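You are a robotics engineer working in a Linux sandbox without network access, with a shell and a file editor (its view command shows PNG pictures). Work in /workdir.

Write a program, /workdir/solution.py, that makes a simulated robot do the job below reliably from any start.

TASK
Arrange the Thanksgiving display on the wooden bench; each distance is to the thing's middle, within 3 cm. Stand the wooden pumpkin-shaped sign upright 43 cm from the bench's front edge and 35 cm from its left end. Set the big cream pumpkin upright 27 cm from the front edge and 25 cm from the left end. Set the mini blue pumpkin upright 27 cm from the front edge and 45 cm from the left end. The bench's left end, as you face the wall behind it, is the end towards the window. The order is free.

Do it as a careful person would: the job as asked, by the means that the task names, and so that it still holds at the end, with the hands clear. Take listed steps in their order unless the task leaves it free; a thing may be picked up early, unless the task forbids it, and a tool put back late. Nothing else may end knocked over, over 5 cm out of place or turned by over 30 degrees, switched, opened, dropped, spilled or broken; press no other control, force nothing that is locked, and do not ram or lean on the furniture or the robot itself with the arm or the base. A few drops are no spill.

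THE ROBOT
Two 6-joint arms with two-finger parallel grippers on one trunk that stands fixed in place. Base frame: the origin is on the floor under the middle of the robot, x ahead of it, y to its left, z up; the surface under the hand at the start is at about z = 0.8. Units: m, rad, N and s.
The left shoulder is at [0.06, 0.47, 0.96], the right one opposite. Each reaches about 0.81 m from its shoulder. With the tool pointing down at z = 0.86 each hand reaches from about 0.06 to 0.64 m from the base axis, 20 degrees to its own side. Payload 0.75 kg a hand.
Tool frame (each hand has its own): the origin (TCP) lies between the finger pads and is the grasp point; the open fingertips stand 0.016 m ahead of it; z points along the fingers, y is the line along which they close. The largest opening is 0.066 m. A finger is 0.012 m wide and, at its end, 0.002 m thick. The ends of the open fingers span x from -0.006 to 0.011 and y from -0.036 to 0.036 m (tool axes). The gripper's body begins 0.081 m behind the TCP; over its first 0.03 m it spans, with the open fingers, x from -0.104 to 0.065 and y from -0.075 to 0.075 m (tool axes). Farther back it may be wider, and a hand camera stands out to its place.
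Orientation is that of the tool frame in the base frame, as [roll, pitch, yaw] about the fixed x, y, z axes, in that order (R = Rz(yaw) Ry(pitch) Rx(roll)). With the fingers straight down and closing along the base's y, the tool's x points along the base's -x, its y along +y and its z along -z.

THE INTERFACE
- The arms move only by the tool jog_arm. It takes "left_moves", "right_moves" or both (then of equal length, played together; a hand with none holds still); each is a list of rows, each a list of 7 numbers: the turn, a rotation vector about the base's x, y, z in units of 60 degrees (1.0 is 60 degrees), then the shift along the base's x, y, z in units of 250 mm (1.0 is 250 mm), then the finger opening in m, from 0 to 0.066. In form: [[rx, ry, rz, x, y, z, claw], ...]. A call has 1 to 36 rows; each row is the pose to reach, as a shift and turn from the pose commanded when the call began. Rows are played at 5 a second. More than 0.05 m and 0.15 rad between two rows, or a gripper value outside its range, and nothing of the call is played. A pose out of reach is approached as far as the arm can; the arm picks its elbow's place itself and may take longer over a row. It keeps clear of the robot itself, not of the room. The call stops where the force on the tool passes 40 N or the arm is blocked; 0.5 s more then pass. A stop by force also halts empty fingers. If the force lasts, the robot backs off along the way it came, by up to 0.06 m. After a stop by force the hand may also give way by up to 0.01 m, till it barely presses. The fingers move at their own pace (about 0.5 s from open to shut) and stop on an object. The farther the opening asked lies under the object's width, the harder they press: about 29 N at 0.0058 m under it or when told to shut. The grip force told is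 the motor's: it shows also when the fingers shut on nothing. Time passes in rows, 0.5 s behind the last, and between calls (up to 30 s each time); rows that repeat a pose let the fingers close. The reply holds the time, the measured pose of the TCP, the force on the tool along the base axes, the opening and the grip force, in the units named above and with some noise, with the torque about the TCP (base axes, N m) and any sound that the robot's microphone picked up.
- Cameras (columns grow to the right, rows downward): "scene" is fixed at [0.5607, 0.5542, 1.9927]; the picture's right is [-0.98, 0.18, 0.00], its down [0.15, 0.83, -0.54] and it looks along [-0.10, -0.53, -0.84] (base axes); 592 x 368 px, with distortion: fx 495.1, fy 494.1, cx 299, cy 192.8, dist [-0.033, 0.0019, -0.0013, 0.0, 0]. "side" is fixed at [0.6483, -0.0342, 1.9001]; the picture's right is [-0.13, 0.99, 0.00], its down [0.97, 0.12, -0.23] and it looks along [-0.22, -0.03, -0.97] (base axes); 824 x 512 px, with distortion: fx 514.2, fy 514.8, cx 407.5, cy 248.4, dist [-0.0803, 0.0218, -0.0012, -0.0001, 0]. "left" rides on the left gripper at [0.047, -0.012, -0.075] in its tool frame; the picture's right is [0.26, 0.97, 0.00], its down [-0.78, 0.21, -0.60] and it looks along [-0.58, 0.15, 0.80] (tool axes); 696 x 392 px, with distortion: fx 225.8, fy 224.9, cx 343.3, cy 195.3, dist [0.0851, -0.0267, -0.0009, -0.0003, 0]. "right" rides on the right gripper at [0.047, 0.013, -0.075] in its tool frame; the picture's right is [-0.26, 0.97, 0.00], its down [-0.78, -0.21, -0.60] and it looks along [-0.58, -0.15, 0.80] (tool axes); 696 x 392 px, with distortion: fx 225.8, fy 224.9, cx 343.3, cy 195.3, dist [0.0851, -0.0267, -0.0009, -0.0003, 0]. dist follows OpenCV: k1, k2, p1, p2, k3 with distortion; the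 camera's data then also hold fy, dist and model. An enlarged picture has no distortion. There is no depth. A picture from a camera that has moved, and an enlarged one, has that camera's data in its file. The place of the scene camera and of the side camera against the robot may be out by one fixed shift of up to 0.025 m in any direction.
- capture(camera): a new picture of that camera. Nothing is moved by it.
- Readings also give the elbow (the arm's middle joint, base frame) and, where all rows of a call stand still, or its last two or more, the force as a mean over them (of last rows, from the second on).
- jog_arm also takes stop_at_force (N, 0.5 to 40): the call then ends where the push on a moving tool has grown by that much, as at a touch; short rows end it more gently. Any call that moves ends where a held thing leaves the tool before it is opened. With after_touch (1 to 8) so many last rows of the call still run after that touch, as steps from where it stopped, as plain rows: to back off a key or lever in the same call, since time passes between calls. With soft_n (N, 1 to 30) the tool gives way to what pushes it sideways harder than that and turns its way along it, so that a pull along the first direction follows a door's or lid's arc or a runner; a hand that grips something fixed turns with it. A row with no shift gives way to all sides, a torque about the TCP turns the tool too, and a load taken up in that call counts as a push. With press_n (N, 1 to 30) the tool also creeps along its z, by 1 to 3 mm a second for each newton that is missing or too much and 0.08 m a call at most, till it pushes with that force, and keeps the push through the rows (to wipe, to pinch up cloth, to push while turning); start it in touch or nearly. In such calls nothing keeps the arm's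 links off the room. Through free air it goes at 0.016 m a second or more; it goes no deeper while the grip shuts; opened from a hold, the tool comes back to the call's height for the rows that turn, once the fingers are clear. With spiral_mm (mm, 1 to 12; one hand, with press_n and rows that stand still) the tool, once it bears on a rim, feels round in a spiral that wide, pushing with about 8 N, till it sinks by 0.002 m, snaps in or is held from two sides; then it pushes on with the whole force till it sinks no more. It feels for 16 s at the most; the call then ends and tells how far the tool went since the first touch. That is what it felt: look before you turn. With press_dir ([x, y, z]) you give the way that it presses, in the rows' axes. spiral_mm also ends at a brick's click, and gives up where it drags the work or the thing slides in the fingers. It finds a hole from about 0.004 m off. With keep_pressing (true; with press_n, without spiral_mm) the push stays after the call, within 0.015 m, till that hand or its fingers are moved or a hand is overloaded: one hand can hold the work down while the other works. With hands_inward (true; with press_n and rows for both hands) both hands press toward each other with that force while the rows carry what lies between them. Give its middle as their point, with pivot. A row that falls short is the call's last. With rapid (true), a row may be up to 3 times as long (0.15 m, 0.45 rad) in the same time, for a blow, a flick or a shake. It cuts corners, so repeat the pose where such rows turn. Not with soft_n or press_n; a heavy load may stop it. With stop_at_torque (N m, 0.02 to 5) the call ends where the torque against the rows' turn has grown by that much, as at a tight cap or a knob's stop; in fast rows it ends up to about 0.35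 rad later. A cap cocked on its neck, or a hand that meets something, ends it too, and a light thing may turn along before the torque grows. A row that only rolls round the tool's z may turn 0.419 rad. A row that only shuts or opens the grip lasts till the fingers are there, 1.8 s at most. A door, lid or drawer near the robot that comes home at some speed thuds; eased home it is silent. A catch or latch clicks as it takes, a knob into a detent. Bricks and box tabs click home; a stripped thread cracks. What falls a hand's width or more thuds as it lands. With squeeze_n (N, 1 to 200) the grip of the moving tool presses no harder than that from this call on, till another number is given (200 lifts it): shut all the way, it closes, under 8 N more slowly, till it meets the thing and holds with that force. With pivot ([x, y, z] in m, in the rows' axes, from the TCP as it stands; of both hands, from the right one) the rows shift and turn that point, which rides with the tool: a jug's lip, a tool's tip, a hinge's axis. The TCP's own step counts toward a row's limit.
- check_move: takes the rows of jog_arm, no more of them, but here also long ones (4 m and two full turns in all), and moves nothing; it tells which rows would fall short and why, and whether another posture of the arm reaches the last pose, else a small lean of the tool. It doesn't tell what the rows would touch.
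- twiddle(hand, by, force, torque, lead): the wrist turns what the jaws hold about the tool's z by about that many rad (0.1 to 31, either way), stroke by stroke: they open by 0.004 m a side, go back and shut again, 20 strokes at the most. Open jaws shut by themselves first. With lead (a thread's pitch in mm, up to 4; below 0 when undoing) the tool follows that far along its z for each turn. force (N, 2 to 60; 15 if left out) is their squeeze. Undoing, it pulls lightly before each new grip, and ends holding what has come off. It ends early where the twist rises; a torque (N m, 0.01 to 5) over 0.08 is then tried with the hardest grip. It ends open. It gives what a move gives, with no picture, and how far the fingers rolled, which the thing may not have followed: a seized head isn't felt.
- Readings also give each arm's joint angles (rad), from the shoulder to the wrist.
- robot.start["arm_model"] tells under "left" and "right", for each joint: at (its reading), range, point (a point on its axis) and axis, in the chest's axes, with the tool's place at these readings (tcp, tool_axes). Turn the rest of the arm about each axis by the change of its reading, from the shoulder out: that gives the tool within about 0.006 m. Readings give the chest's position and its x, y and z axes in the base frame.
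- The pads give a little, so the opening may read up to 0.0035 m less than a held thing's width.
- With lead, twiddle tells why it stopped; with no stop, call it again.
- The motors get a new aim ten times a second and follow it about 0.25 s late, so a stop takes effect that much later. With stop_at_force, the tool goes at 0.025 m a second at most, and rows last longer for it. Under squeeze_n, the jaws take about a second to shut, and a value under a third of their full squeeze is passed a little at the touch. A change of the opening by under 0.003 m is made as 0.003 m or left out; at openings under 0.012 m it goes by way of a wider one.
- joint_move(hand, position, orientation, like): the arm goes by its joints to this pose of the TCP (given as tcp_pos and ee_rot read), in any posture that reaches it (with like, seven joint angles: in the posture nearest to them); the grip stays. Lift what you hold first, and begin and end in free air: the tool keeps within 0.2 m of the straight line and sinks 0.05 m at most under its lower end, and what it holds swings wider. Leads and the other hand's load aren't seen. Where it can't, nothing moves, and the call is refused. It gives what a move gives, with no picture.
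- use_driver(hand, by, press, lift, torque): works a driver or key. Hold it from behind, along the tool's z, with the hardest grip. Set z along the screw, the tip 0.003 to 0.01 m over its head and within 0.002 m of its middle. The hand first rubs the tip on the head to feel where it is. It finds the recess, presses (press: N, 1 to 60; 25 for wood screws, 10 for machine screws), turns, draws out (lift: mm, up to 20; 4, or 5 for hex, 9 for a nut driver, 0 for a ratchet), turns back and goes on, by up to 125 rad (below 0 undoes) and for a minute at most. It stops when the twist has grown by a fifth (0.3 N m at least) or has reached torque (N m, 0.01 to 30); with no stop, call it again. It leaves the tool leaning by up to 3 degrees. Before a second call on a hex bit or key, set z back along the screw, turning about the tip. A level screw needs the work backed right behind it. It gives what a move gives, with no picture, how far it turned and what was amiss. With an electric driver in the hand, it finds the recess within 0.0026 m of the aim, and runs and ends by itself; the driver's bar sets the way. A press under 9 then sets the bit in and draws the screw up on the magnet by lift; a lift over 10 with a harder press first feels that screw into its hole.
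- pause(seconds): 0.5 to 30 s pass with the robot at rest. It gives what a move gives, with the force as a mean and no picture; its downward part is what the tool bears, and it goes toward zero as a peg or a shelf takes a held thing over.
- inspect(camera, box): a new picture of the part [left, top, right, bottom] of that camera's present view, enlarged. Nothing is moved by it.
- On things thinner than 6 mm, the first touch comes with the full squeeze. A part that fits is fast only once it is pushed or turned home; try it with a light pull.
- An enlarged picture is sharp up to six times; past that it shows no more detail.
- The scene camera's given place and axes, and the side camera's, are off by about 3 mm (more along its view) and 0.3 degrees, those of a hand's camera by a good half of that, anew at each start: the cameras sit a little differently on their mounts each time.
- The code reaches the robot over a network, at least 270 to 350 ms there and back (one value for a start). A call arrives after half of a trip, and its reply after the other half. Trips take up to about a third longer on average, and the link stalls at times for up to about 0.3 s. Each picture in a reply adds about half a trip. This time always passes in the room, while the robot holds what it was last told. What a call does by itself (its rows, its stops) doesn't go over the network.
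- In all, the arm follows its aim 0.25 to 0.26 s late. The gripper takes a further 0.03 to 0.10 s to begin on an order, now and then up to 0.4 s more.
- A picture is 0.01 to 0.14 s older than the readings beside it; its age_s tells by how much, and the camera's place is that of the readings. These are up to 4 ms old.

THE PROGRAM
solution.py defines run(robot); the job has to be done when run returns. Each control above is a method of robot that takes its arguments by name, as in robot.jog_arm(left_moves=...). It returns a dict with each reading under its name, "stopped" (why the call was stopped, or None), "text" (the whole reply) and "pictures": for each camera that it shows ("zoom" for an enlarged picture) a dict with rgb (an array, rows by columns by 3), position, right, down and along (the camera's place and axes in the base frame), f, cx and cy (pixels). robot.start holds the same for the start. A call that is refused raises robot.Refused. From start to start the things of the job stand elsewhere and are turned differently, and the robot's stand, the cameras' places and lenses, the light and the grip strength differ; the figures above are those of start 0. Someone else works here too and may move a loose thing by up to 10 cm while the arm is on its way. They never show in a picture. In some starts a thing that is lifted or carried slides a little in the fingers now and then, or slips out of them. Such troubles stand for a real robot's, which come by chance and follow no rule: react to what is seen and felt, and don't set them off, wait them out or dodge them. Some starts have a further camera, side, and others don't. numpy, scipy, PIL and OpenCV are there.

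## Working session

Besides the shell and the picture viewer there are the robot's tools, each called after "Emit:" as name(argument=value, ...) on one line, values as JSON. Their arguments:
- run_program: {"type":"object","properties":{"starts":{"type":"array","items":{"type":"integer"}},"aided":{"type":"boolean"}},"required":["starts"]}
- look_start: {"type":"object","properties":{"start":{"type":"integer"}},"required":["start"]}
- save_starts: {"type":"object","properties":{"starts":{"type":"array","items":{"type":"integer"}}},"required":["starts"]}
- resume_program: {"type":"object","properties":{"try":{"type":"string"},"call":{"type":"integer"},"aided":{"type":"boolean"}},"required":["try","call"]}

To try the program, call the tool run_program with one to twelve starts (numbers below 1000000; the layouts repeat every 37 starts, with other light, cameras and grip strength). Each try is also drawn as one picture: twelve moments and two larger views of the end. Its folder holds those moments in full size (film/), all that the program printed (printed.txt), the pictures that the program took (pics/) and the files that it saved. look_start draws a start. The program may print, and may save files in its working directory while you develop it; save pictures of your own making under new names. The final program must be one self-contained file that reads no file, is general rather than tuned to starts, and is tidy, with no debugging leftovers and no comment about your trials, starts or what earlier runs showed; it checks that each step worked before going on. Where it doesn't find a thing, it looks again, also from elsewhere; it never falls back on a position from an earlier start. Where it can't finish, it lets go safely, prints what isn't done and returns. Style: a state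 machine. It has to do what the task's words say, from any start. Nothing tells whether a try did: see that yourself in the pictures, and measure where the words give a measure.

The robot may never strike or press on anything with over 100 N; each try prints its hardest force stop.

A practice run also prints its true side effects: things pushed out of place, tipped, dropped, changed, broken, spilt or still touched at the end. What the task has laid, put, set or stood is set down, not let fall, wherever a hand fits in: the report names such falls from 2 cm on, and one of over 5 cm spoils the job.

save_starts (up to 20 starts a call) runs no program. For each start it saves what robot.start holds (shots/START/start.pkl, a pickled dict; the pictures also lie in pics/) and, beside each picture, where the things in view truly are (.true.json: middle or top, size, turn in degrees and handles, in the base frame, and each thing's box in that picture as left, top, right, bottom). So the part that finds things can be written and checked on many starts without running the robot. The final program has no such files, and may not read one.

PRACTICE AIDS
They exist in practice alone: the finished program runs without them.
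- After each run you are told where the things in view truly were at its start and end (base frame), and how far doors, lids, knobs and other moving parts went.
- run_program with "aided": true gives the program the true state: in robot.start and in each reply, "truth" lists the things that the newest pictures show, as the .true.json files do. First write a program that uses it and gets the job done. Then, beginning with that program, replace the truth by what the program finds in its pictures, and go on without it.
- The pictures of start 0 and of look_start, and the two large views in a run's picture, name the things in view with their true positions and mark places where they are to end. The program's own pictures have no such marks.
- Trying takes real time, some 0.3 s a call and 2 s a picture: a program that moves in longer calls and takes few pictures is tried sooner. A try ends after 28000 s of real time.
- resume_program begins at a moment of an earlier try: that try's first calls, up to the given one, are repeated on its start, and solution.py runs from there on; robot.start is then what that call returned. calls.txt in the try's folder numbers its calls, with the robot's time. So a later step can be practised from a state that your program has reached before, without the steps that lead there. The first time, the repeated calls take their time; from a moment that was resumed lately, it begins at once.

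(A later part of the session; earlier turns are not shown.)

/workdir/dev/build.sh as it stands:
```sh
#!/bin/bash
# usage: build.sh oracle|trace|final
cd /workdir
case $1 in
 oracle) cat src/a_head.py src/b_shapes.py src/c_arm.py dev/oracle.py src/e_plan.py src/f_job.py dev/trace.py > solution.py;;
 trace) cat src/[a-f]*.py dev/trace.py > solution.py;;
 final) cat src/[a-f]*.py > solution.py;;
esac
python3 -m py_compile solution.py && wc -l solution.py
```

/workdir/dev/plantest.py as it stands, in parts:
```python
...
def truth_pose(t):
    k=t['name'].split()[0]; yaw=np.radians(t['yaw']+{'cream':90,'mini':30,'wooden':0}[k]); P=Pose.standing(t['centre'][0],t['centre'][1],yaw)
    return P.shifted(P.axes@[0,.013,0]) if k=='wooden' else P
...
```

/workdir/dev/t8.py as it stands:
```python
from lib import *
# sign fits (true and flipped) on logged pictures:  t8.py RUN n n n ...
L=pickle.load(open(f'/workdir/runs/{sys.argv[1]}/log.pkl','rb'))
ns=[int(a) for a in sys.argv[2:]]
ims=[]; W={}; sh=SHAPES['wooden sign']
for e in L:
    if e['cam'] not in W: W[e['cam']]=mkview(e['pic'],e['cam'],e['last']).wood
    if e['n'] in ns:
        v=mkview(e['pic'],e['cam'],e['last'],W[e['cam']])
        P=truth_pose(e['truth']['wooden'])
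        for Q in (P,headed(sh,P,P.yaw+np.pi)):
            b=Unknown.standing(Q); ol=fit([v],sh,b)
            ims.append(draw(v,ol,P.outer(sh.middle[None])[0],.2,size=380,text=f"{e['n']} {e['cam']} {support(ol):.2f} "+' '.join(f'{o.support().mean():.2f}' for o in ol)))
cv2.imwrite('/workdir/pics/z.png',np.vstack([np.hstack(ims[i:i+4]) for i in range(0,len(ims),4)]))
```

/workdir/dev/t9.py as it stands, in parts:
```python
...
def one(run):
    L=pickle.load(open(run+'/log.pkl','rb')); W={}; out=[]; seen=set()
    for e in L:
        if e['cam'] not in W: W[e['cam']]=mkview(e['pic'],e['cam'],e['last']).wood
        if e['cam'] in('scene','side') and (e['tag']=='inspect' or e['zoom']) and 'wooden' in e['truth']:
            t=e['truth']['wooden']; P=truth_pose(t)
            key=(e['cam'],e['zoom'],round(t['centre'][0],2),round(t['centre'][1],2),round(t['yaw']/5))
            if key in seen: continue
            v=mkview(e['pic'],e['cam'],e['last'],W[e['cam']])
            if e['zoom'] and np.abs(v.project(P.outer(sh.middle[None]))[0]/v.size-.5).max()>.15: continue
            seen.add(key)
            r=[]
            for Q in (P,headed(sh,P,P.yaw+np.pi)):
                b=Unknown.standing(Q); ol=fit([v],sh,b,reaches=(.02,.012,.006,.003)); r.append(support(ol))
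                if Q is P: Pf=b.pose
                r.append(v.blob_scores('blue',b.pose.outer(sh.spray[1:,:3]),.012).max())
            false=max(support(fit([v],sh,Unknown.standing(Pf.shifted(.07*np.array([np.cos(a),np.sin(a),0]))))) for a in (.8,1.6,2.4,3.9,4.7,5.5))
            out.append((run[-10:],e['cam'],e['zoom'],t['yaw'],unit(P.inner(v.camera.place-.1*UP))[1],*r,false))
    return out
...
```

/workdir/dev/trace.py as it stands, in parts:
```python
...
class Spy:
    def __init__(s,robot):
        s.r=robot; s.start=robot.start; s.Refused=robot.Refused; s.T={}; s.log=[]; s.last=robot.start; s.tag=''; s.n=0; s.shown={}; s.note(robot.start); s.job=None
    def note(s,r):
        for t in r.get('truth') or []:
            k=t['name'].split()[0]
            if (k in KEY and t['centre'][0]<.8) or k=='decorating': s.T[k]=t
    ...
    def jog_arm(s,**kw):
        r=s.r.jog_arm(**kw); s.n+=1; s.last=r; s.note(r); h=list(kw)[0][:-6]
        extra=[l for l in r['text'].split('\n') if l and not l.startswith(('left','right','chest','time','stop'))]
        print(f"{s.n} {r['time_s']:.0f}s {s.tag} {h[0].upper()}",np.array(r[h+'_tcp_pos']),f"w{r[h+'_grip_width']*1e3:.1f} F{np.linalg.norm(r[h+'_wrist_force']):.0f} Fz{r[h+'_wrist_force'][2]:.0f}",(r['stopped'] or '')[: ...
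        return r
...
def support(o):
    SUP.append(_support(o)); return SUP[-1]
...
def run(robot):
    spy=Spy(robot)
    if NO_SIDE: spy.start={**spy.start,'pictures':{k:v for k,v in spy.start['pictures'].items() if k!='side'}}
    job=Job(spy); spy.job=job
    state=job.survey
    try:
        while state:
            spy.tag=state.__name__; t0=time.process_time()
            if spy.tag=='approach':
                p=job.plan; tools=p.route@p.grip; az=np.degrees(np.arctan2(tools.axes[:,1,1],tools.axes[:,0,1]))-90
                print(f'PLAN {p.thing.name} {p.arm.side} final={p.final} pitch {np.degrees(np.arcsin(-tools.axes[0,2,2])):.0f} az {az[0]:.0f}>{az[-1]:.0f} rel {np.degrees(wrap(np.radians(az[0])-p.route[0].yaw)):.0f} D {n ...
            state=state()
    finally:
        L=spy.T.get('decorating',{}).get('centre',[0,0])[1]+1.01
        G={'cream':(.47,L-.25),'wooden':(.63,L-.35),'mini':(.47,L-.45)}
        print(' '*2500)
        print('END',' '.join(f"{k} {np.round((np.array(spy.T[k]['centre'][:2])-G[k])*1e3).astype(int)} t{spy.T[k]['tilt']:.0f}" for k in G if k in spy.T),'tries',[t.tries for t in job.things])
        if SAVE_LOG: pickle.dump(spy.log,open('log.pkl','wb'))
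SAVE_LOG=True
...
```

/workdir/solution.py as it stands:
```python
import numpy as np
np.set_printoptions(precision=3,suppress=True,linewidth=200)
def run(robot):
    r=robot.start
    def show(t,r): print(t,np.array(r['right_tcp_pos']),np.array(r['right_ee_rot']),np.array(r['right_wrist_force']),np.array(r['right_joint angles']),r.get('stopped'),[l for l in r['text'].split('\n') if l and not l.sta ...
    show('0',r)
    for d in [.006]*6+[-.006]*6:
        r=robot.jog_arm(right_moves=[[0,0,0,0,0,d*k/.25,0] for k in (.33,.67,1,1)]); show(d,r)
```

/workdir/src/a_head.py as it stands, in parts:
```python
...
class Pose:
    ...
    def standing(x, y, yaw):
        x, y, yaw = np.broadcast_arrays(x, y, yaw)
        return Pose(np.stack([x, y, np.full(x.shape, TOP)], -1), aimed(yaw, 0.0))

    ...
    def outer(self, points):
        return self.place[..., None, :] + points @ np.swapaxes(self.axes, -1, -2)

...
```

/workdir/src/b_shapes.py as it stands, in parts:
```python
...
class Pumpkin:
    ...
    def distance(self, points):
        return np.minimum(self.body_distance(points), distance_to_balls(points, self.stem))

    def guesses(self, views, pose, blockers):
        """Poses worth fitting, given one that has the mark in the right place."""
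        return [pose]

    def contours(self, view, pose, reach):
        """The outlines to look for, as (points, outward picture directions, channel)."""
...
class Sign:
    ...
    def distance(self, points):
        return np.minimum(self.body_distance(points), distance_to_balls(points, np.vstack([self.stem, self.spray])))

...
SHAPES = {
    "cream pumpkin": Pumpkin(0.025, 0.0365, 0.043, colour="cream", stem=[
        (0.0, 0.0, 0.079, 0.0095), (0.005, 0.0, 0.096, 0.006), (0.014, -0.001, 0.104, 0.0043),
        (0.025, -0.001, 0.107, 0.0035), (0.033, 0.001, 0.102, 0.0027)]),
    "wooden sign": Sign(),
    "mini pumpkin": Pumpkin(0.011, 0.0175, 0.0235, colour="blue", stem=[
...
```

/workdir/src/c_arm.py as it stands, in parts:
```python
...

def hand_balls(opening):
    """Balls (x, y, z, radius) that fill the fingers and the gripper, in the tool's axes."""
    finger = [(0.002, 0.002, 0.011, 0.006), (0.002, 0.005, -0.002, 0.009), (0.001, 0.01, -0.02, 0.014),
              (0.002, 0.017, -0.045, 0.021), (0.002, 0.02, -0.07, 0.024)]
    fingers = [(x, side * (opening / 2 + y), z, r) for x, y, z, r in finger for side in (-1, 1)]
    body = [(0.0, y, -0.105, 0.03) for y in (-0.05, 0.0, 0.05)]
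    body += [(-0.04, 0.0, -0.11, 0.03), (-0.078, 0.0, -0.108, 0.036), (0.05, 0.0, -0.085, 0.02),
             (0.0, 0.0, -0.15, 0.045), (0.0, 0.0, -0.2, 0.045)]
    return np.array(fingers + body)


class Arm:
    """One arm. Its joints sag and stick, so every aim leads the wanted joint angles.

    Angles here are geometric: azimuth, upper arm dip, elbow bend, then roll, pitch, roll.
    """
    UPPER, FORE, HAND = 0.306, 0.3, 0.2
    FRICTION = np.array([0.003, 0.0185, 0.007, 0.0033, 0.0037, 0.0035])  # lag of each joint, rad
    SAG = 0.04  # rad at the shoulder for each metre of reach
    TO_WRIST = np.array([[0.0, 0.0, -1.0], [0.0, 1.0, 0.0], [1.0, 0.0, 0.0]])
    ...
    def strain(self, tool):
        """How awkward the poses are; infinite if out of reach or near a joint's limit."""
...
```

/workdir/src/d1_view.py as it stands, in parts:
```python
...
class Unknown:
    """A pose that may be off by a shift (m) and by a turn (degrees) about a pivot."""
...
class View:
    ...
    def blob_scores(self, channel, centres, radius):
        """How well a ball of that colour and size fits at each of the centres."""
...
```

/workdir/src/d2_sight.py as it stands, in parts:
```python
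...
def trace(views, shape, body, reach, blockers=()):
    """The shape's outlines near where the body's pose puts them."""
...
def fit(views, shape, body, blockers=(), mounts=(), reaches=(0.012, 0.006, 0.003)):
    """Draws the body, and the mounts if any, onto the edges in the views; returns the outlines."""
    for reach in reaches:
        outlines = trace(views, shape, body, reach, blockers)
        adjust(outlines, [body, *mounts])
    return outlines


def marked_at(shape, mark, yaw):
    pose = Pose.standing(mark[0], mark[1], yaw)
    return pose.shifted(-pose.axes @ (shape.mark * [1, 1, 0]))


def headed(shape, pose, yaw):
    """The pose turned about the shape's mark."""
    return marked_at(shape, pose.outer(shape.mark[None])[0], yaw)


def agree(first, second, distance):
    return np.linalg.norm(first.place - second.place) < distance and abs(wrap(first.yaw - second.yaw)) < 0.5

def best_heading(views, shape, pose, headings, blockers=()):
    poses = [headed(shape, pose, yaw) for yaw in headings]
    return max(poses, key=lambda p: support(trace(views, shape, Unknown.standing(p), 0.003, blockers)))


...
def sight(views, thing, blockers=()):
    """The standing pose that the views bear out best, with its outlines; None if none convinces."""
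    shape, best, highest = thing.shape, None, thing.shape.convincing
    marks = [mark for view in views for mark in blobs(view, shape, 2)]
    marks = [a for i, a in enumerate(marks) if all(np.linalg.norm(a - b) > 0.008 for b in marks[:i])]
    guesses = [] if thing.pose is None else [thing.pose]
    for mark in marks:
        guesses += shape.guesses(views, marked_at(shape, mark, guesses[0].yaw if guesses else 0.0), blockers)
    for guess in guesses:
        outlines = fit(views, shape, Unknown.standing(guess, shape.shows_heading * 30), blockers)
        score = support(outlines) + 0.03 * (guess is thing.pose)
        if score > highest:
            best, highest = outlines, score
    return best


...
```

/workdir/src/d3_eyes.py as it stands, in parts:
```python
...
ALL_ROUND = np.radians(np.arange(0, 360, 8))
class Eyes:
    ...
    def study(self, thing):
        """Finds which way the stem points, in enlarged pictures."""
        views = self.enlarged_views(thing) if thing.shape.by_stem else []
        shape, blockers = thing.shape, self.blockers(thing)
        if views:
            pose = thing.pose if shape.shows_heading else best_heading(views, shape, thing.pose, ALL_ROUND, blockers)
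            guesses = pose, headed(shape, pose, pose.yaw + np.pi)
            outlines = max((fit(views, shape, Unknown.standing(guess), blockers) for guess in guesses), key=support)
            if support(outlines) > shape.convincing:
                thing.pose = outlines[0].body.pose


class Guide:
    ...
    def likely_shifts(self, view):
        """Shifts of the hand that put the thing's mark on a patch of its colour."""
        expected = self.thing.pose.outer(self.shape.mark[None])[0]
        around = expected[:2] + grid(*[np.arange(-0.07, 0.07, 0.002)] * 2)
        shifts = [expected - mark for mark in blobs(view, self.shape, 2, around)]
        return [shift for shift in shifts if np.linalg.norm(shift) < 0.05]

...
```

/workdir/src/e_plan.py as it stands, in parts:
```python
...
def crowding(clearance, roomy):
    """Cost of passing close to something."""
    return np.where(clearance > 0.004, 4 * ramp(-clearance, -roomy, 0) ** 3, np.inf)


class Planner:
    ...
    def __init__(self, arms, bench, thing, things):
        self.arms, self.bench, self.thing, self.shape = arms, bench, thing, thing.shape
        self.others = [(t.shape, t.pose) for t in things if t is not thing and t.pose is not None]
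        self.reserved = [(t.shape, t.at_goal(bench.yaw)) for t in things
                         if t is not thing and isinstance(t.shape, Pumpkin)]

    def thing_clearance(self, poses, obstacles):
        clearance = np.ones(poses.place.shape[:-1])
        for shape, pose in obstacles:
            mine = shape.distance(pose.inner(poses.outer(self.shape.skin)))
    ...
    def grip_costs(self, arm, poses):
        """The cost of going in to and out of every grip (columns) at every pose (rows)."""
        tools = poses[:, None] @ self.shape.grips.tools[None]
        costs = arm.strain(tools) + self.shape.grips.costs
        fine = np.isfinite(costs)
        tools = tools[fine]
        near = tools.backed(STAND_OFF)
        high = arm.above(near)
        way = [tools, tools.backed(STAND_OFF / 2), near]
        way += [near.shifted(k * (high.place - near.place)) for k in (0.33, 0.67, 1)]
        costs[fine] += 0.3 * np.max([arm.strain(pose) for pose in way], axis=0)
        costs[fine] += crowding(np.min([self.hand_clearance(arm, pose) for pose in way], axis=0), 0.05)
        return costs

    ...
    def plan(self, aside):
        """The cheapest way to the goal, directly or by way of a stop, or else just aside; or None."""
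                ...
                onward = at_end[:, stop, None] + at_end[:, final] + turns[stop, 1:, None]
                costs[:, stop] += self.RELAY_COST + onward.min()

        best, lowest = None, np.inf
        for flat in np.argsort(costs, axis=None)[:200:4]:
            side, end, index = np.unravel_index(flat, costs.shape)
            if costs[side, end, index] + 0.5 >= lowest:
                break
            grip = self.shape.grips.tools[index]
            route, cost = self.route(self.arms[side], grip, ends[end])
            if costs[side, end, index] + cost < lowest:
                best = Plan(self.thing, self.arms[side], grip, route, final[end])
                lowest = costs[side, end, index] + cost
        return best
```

```bash
cd /workdir; mv src/b_shapes.new src/b_shapes.py; python3 - <<'E'
import re
def sub(f,a,b):
    s=open(f).read(); assert s.count(a)==1,(f,a,s.count(a)); open(f,'w').write(s.replace(a,b))
B='src/b_shapes.py'
sub(B,'''    def guesses(self, views, pose, blockers):
        """Poses worth fitting, given one that has the mark in the right place."""
        return [pose]
''','''    def guesses(self, views, mark, last, blockers):
        """Poses worth fitting, given the place of the mark and the last known pose, if any."""
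        return [marked_at(self, mark, last.yaw if last else 0.0)]

    def ornament(self, view, pose):
        return 0.0
''')
sub(B,'''    def guesses(self, views, pose, blockers):
        """Poses worth fitting, given one that has the mark in the right place."""
        pose = best_heading(views, self, pose, np.radians(np.arange(0, 360, 5)), blockers)
        return [pose, headed(self, pose, pose.yaw + np.pi)]
''','''    def guesses(self, views, mark, last, blockers):
        """Poses worth fitting. Front and back look alike, so a known sign is not taken to be reversed."""
        if last:
            return [best_heading(views, self, mark, last.yaw + np.radians(np.arange(-85, 90, 5)), blockers)]
        pose = best_heading(views, self, mark, np.radians(np.arange(0, 360, 5)), blockers)
        return [pose, marked_at(self, mark, pose.yaw + np.pi)]

    def ornament(self, view, pose):
        """How well the blue leaf shows where it belongs, which tells front from back."""
        return view.blob_scores("blue", pose.outer(self.spray[1:, :3]), 0.012).max()
''')
D='src/d2_sight.py'
sub(D,'''def headed(shape, pose, yaw):
    """The pose turned about the shape's mark."""
    return marked_at(shape, pose.outer(shape.mark[None])[0], yaw)


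''','')
sub(D,'''def best_heading(views, shape, pose, headings, blockers=()):
    poses = [headed(shape, pose, yaw) for yaw in headings]''','''def best_heading(views, shape, mark, headings, blockers=()):
    poses = [marked_at(shape, mark, yaw) for yaw in headings]''')
sub(D,'''        guesses += shape.guesses(views, marked_at(shape, mark, guesses[0].yaw if guesses else 0.0), blockers)''','''        guesses += shape.guesses(views, mark, thing.pose, blockers)''')
E3='src/d3_eyes.py'
sub(E3,'''        if views:
            pose = thing.pose if shape.shows_heading else best_heading(views, shape, thing.pose, ALL_ROUND, blockers)
            guesses = pose, headed(shape, pose, pose.yaw + np.pi)
            outlines = max((fit(views, shape, Unknown.standing(guess), blockers) for guess in guesses), key=support)
            if support(outlines) > shape.convincing:
                thing.pose = outlines[0].body.pose
''','''        if not views:
            return
        mark = thing.pose.outer(shape.mark[None])[0]
        yaw = thing.pose.yaw if shape.shows_heading else best_heading(views, shape, mark, ALL_ROUND, blockers).yaw
        highest = shape.convincing
        for turn, doubt in ((0, 0), (np.pi, 0.04 * shape.shows_heading)):
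            body = Unknown.standing(marked_at(shape, mark, yaw + turn))
            score = support(fit(views, shape, body, blockers)) - doubt
            score += np.mean([shape.ornament(view, body.pose) for view in views])
            if score > highest:
                thing.pose, highest = body.pose, score
''')
sub(E3,'''        expected = self.thing.pose.outer(self.shape.mark[None])[0]''','''        expected = self.thing.pose.outer(self.shape.mark[None])[0]''')
P='src/e_plan.py'
sub(P,'''                         if t is not thing and isinstance(t.shape, Pumpkin)]
''','''                         if t is not thing and isinstance(t.shape, Pumpkin)]
        grips = self.shape.grips
        own = (self.shape.distance(grips.tools.outer(GRIPPER[:, :3])) - GRIPPER[:, 3]).min(-1)
        self.grips, self.own_costs = grips.tools, grips.costs + crowding(own - 0.006, 0.015)
''')
sub(P,'''        tools = poses[:, None] @ self.shape.grips.tools[None]
        costs = arm.strain(tools) + self.shape.grips.costs''','''        tools = poses[:, None] @ self.grips[None]
        costs = arm.strain(tools) + self.own_costs''')
sub(P,'''            grip = self.shape.grips.tools[index]''','''            grip = self.grips[index]''')
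C='src/c_arm.py'
s=open(C).read()
old=s[s.index('def hand_balls'):s.index('class Arm:')]
new='''# Balls (x, y, z, radius) that fill the gripper's body and its camera, in the tool's axes.
GRIPPER = np.array([(0.0, -0.05, -0.105, 0.03), (0.0, 0.0, -0.105, 0.03), (0.0, 0.05, -0.105, 0.03),
                    (-0.04, 0.0, -0.11, 0.03), (-0.078, 0.0, -0.108, 0.036), (0.05, 0.0, -0.085, 0.02),
                    (0.0, 0.0, -0.15, 0.045), (0.0, 0.0, -0.2, 0.045)])


def hand_balls(opening):
    """Balls that fill the fingers and the gripper."""
    finger = [(0.002, 0.002, 0.011, 0.006), (0.002, 0.005, -0.002, 0.009), (0.001, 0.01, -0.02, 0.014),
              (0.002, 0.017, -0.045, 0.021), (0.002, 0.02, -0.07, 0.024)]
    return np.vstack([[(x, side * (opening / 2 + y), z, r) for x, y, z, r in finger for side in (-1, 1)], GRIPPER])


'''
sub(C,old,new)
T='dev/trace.py'
sub(T,"r=s.r.jog_arm(**kw); s.n+=1; s.last=r; s.note(r); h=list(kw)[0][:-6]","r=s.r.jog_arm(**kw); s.n+=1; s.last=r; s.note(r); h=list(kw)[0][:-6]\n        s.jogs.append(dict(n=s.n,tag=s.tag,side=h,rows=kw[h+'_moves'],r={k:v for k,v in r.items() if k not in('pictures','truth')},truth=dict(s.T),thing=s.job.plan.thing.name if s.job and s.job.plan else None))")
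sub(T,"s.log=[];","s.log=[]; s.jogs=[];")
sub(T,"        if SAVE_LOG:","        pickle.dump(({k:v for k,v in spy.start.items() if k not in('pictures','truth')},spy.jogs),open('jogs.pkl','wb'))\n        if SAVE_LOG:")
E
sed -i 's/headed(sh,P,P.yaw+np.pi)/marked_at(sh,P.outer(sh.mark[None])[0],P.yaw+np.pi)/' dev/t8.py dev/t9.py
cat dev/plantest.py; python3 - <<'E'
import sys; sys.path.insert(0,'/workdir/dev')
from lib import *
for n,sh in SHAPES.items():
    g=sh.grips; own=(sh.distance(g.tools.outer(GRIPPER[:,:3]))-GRIPPER[:,3]).min(-1); print(n,own.min())
sh=SHAPES['wooden sign']; g=sh.grips; own=(sh.distance(g.tools.outer(GRIPPER[:,:3]))-GRIPPER[:,3]).min(-1)
z=g.tools.axes[:,:,2]; az=np.round(np.degrees(np.arctan2(z[:,1],z[:,0]))); p=np.round(np.degrees(-np.arcsin(z[:,2])))
for pp in (20,26,32): print(pp,[(int(a),int(o*1e3)) for a,o,q in zip(az,own,p) if q==pp])
E
```

```text
import sys,time,pickle,numpy as np
sys.path.insert(0,'/workdir'); sys.path.insert(0,'/workdir/dev')
import geo
src=''.join(open(f'/workdir/src/{n}.py').read() for n in ('a_head','b_shapes','c_arm','e_plan')); exec(src)
def truth_pose(t):
    k=t['name'].split()[0]; yaw=np.radians(t['yaw']+{'cream':90,'mini':30,'wooden':0}[k]); P=Pose.standing(t['centre'][0],t['centre'][1],yaw)
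    return P.shifted(P.axes@[0,.013,0]) if k=='wooden' else P
rng=np.random.default_rng(0); shake=float(sys.argv[3]) if len(sys.argv)>3 else 0
for i in range(int(sys.argv[1]),int(sys.argv[2])):
    st,T,B=geo.load(i)
    class R: start=st
    link=Link(R); arms=[Arm(link,'left'),Arm(link,'right')]
    bench=Pose.standing(.2,T['decorating']['centre'][1]+1.01,0.)
    things=[Thing(n,SHAPES[n],truth_pose(T[n.split()[0]]),bench.outer(np.array([[a,-b,0]]))[0]) for n,(a,b) in PLACES.items()]
    out=f'{i} L{bench.place[1]:.2f}'; t0=time.time()
    for step in range(8):
        todo=[t for t in things if t.miss>.01]
        if not todo: break
        for t in todo:
            P=Planner(arms,bench,t,things); p=P.plan()
            if p: break
        if not p: out+=' NOPLAN '+str([(t.name,t.pose.place.round(2)) for t in todo]); break
        tools=p.route@p.grip; z=tools.axes[:,:,2]; az=np.degrees(np.arctan2(tools.axes[:,1,1],tools.axes[:,0,1]))-90
        D=np.linalg.norm(p.arm.wrist(tools),axis=1); q=p.arm.joints(tools)
        out+=f' |{t.name[0]}{p.arm.side[0].upper()}{"" if p.final else "*"} p{np.degrees(np.arcsin(-z[0,2])):.0f} a{az[0]:.0f}>{az[-1]:.0f} D{D.max()*100:.0f} w{q[:,4].min():.1f} c{P.thing_clearance(p.route,P.others).min()*1e3:.0f}/{P.hand_clearance(p.arm,tools).min()*1e3:.0f}'+(f' y{np.degrees(p.route[-1].yaw):.0f}' if t.name[0]=='w' else '')
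        t.pose=p.route[-1]
    print(out,f'{time.time()-t0:.0f}s',flush=True)
cream pumpkin 0.04949678848548904
wooden sign -0.0288853480359796
mini pumpkin 0.04174038662433445
20 [(-65, 41), (-55, 31), (-45, 25), (-35, 25), (-25, 11), (-15, -4), (-5, -8), (5, -8), (15, -4), (25, 11), (35, 25), (45, 25), (55, 31), (65, 41), (115, 16), (125, 13), (135, 4), (145, -6), (155, -20), (165, -28), (175, -18), (-175, -14), (-165, -14), (-155, -4), (-145, 8), (-135, 20), (-125, 31), (-115, 41)]
26 [(-65, 46), (-55, 37), (-45, 33), (-35, 31), (-25, 16), (-15, 3), (-5, 1), (5, 1), (15, 3), (25, 16), (35, 31), (45, 33), (55, 37), (65, 46), (115, 22), (125, 17), (135, 8), (145, -2), (155, -14), (165, -18), (175, -12), (-175, -3), (-165, -3), (-155, 2), (-145, 12), (-135, 23), (-125, 34), (-115, 44)]
32 [(-65, 51), (-55, 44), (-45, 40), (-35, 36), (-25, 23), (-15, 12), (-5, 10), (5, 10), (15, 12), (25, 23), (35, 36), (45, 40), (55, 44), (65, 51), (115, 28), (125, 21), (135, 12), (145, 3), (155, -5), (165, -8), (175, -4), (-175, 4), (-165, 6), (-155, 10), (-145, 18), (-135, 28), (-125, 38), (-115, 47)]
```

```bash
cd /workdir; python3 - <<'E'
s=open('dev/plantest.py').read()
s=s.replace("truth_pose(T[n.split()[0]]),bench","truth_pose(T[n.split()[0]]),True,bench").replace("p=P.plan()","p=P.plan(False)")
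open('dev/plantest.py','w').write(s)
E
(python3 dev/plantest.py 0 19 > /tmp/p1 2>&1 &  python3 dev/plantest.py 19 37 > /tmp/p2 2>&1; wait); cat /tmp/p1 /tmp/p2 | sed -E 's/\|[cm][LR]\*? [^|]*//g'
```

```text
0 L0.37 |wR* p38 a7>7 D50 w0.5 c58/181 y0 |wL p26 a-42>-32 D56 w0.4 c37/94 y10 
1 L0.47 |wR* p38 a21>21 D53 w0.6 c51/173 y0 |wL p32 a-33>-23 D52 w0.5 c37/123 y10 
2 L0.37 |wR* p38 a21>46 D54 w0.5 c33/124 y25 |wL p20 a-15>-25 D55 w0.4 c41/85 y15 
3 L0.32 |wR p26 a-31>19 D56 w0.4 c35/140 y50 
4 L0.32 |wR p26 a-42>18 D56 w0.4 c99/139 y60 
5 L0.32 |wR p26 a-42>18 D55 w0.4 c71/150 y60 
6 L0.42 |wR* p44 a8>8 D50 w0.7 c51/191 y0 |wL p26 a-42>-27 D53 w0.4 c49/114 y15 
7 L0.32 |wR p26 a-42>18 D56 w0.4 c80/150 y60 
8 L0.37 |wR* p44 a8>8 D48 w0.8 c34/184 y0 |wL p26 a-42>-32 D56 w0.4 c37/109 y10 
9 L0.32 |wR p32 a20>40 D57 w0.4 c58/139 y20 
10 L0.37 |wR* p38 a21>46 D51 w0.5 c45/122 y25 |wL p20 a-15>-25 D55 w0.4 c45/84 y15 
11 L0.37 |wR* p38 a7>7 D49 w0.5 c59/184 y0 |wL p26 a-42>-32 D56 w0.4 c37/109 y10 
12 L0.37 |wR* p38 a21>46 D52 w0.5 c45/137 y25 |wL p20 a-15>-25 D55 w0.4 c45/103 y15 
13 L0.37 |wR* p38 a-7>-7 D48 w0.6 c53/186 y0 |wL p26 a-42>-32 D56 w0.4 c37/109 y10 
14 L0.42 |wR* p32 a33>33 D53 w0.5 c32/155 y0 |wL p26 a-31>-21 D54 w0.5 c34/115 y10 
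15 L0.32 |wR p26 a-42>18 D56 w0.4 c62/142 y60 
16 L0.37 |wR* p44 a8>8 D50 w0.8 c44/158 y0 |wL p26 a-42>-32 D56 w0.4 c37/91 y10 
17 L0.37 |wR* p38 a21>21 D52 w0.6 c19/142 y0 |wL p26 a-42>-32 D56 w0.4 c30/111 y10 
18 L0.37 |wR* p32 a33>33 D55 w0.4 c40/132 y0 |wL p26 a-42>-32 D56 w0.4 c37/91 y10 
19 L0.32 |wR p32 a33>48 D57 w0.3 c49/140 y15 
20 L0.37 |wR* p38 a7>7 D49 w0.7 c52/173 y0 |wL p26 a-42>-32 D56 w0.4 c37/107 y10 
21 L0.37 |wR* p44 a8>8 D46 w0.6 c43/190 y0 |wL p26 a-42>-32 D56 w0.4 c37/108 y10 
22 L0.37 |wR* p38 a21>46 D51 w0.5 c41/118 y25 |wL p20 a-15>-25 D55 w0.4 c41/83 y15 
23 L0.37 |wR* p38 a7>7 D48 w0.6 c46/178 y0 |wL p26 a-42>-32 D56 w0.4 c37/109 y10 
24 L0.47 |wR* p38 a21>21 D52 w0.7 c40/165 y0 |wL p32 a-33>-23 D52 w0.5 c37/118 y10 
25 L0.32 |wR p32 a33>48 D57 w0.3 c49/156 y15 
26 L0.37 |wR* p38 a7>7 D46 w0.5 c45/178 y0 |wL p26 a-42>-32 D56 w0.4 c37/91 y10 
27 L0.32 |wR p26 a-42>18 D55 w0.4 c59/150 y60 
28 L0.47 |wL p26 a-42>-22 D54 w0.4 c34/109 y20 
29 L0.37 |wR* p44 a8>8 D50 w0.7 c39/172 y0 |wL p26 a-42>-32 D56 w0.4 c37/108 y10 
30 L0.37 |wR* p32 a33>33 D52 w0.4 c40/129 y0 |wL p26 a-42>-32 D56 w0.3 c37/98 y10 
31 L0.37 |wR* p44 a8>8 D52 w0.7 c49/170 y0 |wL p26 a-42>-32 D56 w0.4 c37/109 y10 
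32 L0.47 |wR* p38 a21>21 D52 w0.6 c42/171 y0 |wL p32 a-33>-23 D52 w0.5 c37/116 y10 
33 L0.37 |wR* p38 a21>46 D52 w0.5 c48/124 y25 |wL p20 a-15>-25 D55 w0.4 c48/85 y15 
34 L0.42 |wR* p44 a8>8 D46 w0.6 c46/192 y0 |wL p26 a-42>-27 D53 w0.4 c49/95 y15 
35 L0.37 |wR p20 a51>61 D58 w0.3 c37/147 y10 
36 L0.42 |wR* p44 a24>24 D51 w0.7 c43/179 y0 |wL p26 a-42>-27 D53 w0.4 c49/95 y15 
```

```bash
cd /workdir; dev/build.sh trace
```

```text
1411 solution.py
```

Emit:
run_program(starts=[15,19,0,35,2,28], aided=true)

```text
start 15: the program ran to its end; ended at 436 s after 261 calls; force stops 0; side effects: none; picture: runs/016_start15/film.png
truly, at the start (base frame, m): wooden pumpkin sign middle [0.553, -0.364, 0.922], turned 0.0 degrees; decorating bench middle [0.666, -0.69, 0.4], turned 0.0 degrees; cream pumpkin middle [0.329, -0.153, 0.856], turned -159.0 degrees; mini pumpkin middle [0.33, -0.364, 0.83], turned -147.0 degrees
truly, at the end (base frame, m): wooden pumpkin sign middle [0.635, -0.036, 0.922], turned 59.0 degrees; decorating bench middle [0.666, -0.69, 0.4], turned 0.0 degrees; cream pumpkin middle [0.47, 0.073, 0.856], turned 146.0 degrees; mini pumpkin middle [0.468, -0.129, 0.83], turned -152.0 degrees
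                                                                                                                                                                                                                                                                                                                                                                                                                                                                                                                                                                                                                                                                                                                                                                                                                                                                                                                                                                                                                                                                                                                                                                                                                                                                                                                                                                                                                                                                                                                                                                                                                                                                                                                                                                                                                                                                                                                                                                                                                                                                                                                                                                                                                                                                                                                                                                                                                                                                                                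                              
END cream [0 3] t0 wooden [ 5 -6] t1 mini [-2  1] t0 tries [2, 1, 1]

start 19: the program ran to its end; ended at 293 s after 171 calls; force stops 0; side effects: none; picture: runs/016_start19/film.png
truly, at the start (base frame, m): wooden pumpkin sign middle [0.602, -0.142, 0.922], turned 0.0 degrees; decorating bench middle [0.666, -0.69, 0.4], turned 0.0 degrees; cream pumpkin middle [0.352, 0.053, 0.856], turned -89.0 degrees; mini pumpkin middle [0.362, -0.097, 0.83], turned 36.0 degrees; left bench drawer middle [0.407, -0.077, 0.669], slid to 0.0 (shut 0.0, open 0.36)
truly, at the end (base frame, m): wooden pumpkin sign middle [0.626, -0.037, 0.922], turned 15.0 degrees; decorating bench middle [0.666, -0.69, 0.4], turned 0.0 degrees; cream pumpkin middle [0.468, 0.071, 0.856], turned -113.0 degrees; mini pumpkin middle [0.467, -0.129, 0.83], turned 46.0 degrees
truly, parts that move: left bench drawer slides from 0 (shut) to 360 (open) mm: 0 at the start, 0 to 0 on the way, 0 at the end
                                                                                                                                                                                                                                                                                                                                                                                                                                                                                                                                                                                                                                                                                                                                                                                                                                                                                                                                                                                                                                                                                                                                                                                                                                                                                                                                                                                              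                                                                                                                                                                                                                                                                                                                                                                                                                                                                                                                                                                                                                                                                                                                                                                                                                                                                                                                                                                                                                                                                                                                              
END cream [-2  1] t0 wooden [-4 -7] t1 mini [-3  1] t0 tries [1, 1, 1]

start 0: the program ran to its end; ended at 606 s after 355 calls; force stops 1, the hardest at 40 N; side effects: none; picture: runs/016_start0/film.png
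truly, at the start (base frame, m): wooden pumpkin sign middle [0.653, -0.275, 0.922], turned 0.0 degrees; decorating bench middle [0.666, -0.64, 0.4], turned 0.0 degrees; cream pumpkin middle [0.335, -0.121, 0.856], turned -134.0 degrees; mini pumpkin middle [0.347, -0.266, 0.83], turned 69.0 degrees; tall foam gourd middle [0.35, -1.0, 0.869], turned 0.0 degrees
truly, at the end (base frame, m): wooden pumpkin sign middle [0.629, 0.014, 0.922], turned 12.0 degrees; decorating bench middle [0.666, -0.64, 0.4], turned 0.0 degrees; cream pumpkin middle [0.466, 0.123, 0.856], turned -153.0 degrees; mini pumpkin middle [0.47, -0.077, 0.83], turned 76.0 degrees
truly, parts that move: lantern door turns from 0 (shut) to 120 (open) degrees: 0 at the start, 0 to 0 on the way, 0 at the end
                                                                                                                                                                                                                                                                                                                                                                                                                                                                                                                                                                                                                                                                                                                                                                                                                                                                                                                                                                                                                                                                                                                                                                                                                                                                                                                                                                                                                                                                                                                                                                                                                                                                    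                                                                                                                                                                                                                                                                                                                                                                                                                                                                                                                                                                                                                                                                                                                                                                                                                                                          
END cream [-4  3] t0 wooden [-1 -6] t1 mini [0 3] t0 tries [3, 3, 1]

start 35: the program ran to its end; ended at 476 s after 281 calls; force stops 1, the hardest at 40 N; side effects: none; picture: runs/016_start35/film.png
truly, at the start (base frame, m): wooden pumpkin sign middle [0.66, -0.085, 0.922], turned 0.0 degrees; decorating bench middle [0.666, -0.64, 0.4], turned 0.0 degrees; cream pumpkin middle [0.346, 0.117, 0.856], turned -68.0 degrees; mini pumpkin middle [0.367, -0.076, 0.83], turned -23.0 degrees
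truly, at the end (base frame, m): wooden pumpkin sign middle [0.628, 0.016, 0.922], turned 13.0 degrees; decorating bench middle [0.666, -0.64, 0.4], turned 0.0 degrees; cream pumpkin middle [0.469, 0.119, 0.856], turned -81.0 degrees; mini pumpkin middle [0.473, -0.082, 0.83], turned -22.0 degrees
                                                                                                                                                                                                                                                                                                                                                                                                                                                                                                                                                                                                                                                                                                                                                                                                                                                                                                                                                                                                                                                                                                                                                                                                                                                                                                                                                                                                                                                                                                                                                                                                                                                                                                                                                                                                                                                                                                                                                                                                                                                                                                                                                                                   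                                                                                                                                                                                                                                                                                                                                         
END cream [-1 -1] t0 wooden [-2 -4] t1 mini [ 3 -2] t0 tries [3, 2, 1]

start 2: the program ran to its end; ended at 510 s after 320 calls; force stops 2, the hardest at 40 N; side effects: none; picture: runs/016_start2/film.png
truly, at the start (base frame, m): wooden pumpkin sign middle [0.647, -0.174, 0.922], turned 0.0 degrees; decorating bench middle [0.666, -0.64, 0.4], turned 0.0 degrees; cream pumpkin middle [0.392, 0.014, 0.856], turned -117.0 degrees; mini pumpkin middle [0.412, -0.137, 0.83], turned -171.0 degrees
truly, at the end (base frame, m): wooden pumpkin sign middle [0.634, 0.023, 0.922], turned 13.0 degrees; decorating bench middle [0.666, -0.64, 0.4], turned 0.0 degrees; cream pumpkin middle [0.464, 0.121, 0.856], turned -100.0 degrees; mini pumpkin middle [0.47, -0.081, 0.83], turned -171.0 degrees
                                                                                                                                                                                                                                                                                                                                                                                                                                                                                                                                                                                                                                                                                                                                                                                                                                                                                                                                                                                                                                                                                                                                                                                                                                                                                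                                                                                                                                                                                                                                                                                                                                                                                                                                                                                                                                                                                                                                                                                                                                                                                                                                                                                                                                                                                                                                                                                                                                                                                                                                              
END cream [-6  1] t0 wooden [4 3] t1 mini [ 0 -1] t0 tries [2, 3, 1]

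start 28: the program ran to its end; ended at 346 s after 194 calls; force stops 0; side effects: none; picture: runs/016_start28/film.png
truly, at the start (base frame, m): wooden pumpkin sign middle [0.48, -0.088, 0.922], turned 0.0 degrees; decorating bench middle [0.666, -0.54, 0.4], turned 0.0 degrees; cream pumpkin middle [0.276, 0.103, 0.856], turned 150.0 degrees; mini pumpkin middle [0.284, -0.094, 0.83], turned -12.0 degrees; tall foam gourd middle [0.35, -0.9, 0.869], turned 0.0 degrees; left bench drawer middle [0.407, 0.073, 0.669], slid to 0.0 (shut 0.0, open 0.36); fabric maple leaf middle [0.515, -0.963, 0.8], its own corners [[0.556, -0.949, 0.8], [0.478, -0.939, 0.8], [0.469, -0.983, 0.8], [0.554, -0.994, 0.8]], 100% lying open; tall foam gourd middle [0.35, -1.051, 0.869], turned 0.0 degrees
truly, at the end (base frame, m): wooden pumpkin sign middle [0.627, 0.106, 0.922], turned 19.0 degrees; decorating bench middle [0.666, -0.54, 0.4], turned 0.0 degrees; cream pumpkin middle [0.469, 0.22, 0.856], turned 142.0 degrees; mini pumpkin middle [0.468, 0.017, 0.83], turned 20.0 degrees; tall foam gourd middle [0.35, -0.9, 0.869], turned 0.0 degrees
truly, parts that move: left bench drawer slides from 0 (shut) to 360 (open) mm: 0 at the start, 0 to 0 on the way, 0 at the end; middle bench drawer slides from 0 (shut) to 360 (open) mm: 0 at the start, 0 to 0 on the way, 0 at the end
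                                                                                                                                                                                                                                                                                                                                                                                                                                                                                                                                                                                                                                                                                                                                                                                                                                                                                                                                                                                                                                                                                                                                                                                                                                                                                                                                                                                                                                                                                                                                                                                                                                                                                                                                                                                                                                                                                                                                                                                                                                                                                                                                                                                                                                                                                                                                                                                                                                                                                                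                          
END cream [-1  0] t0 wooden [ -3 -14] t1 mini [-2 -3] t0 tries [1, 1, 2]
```

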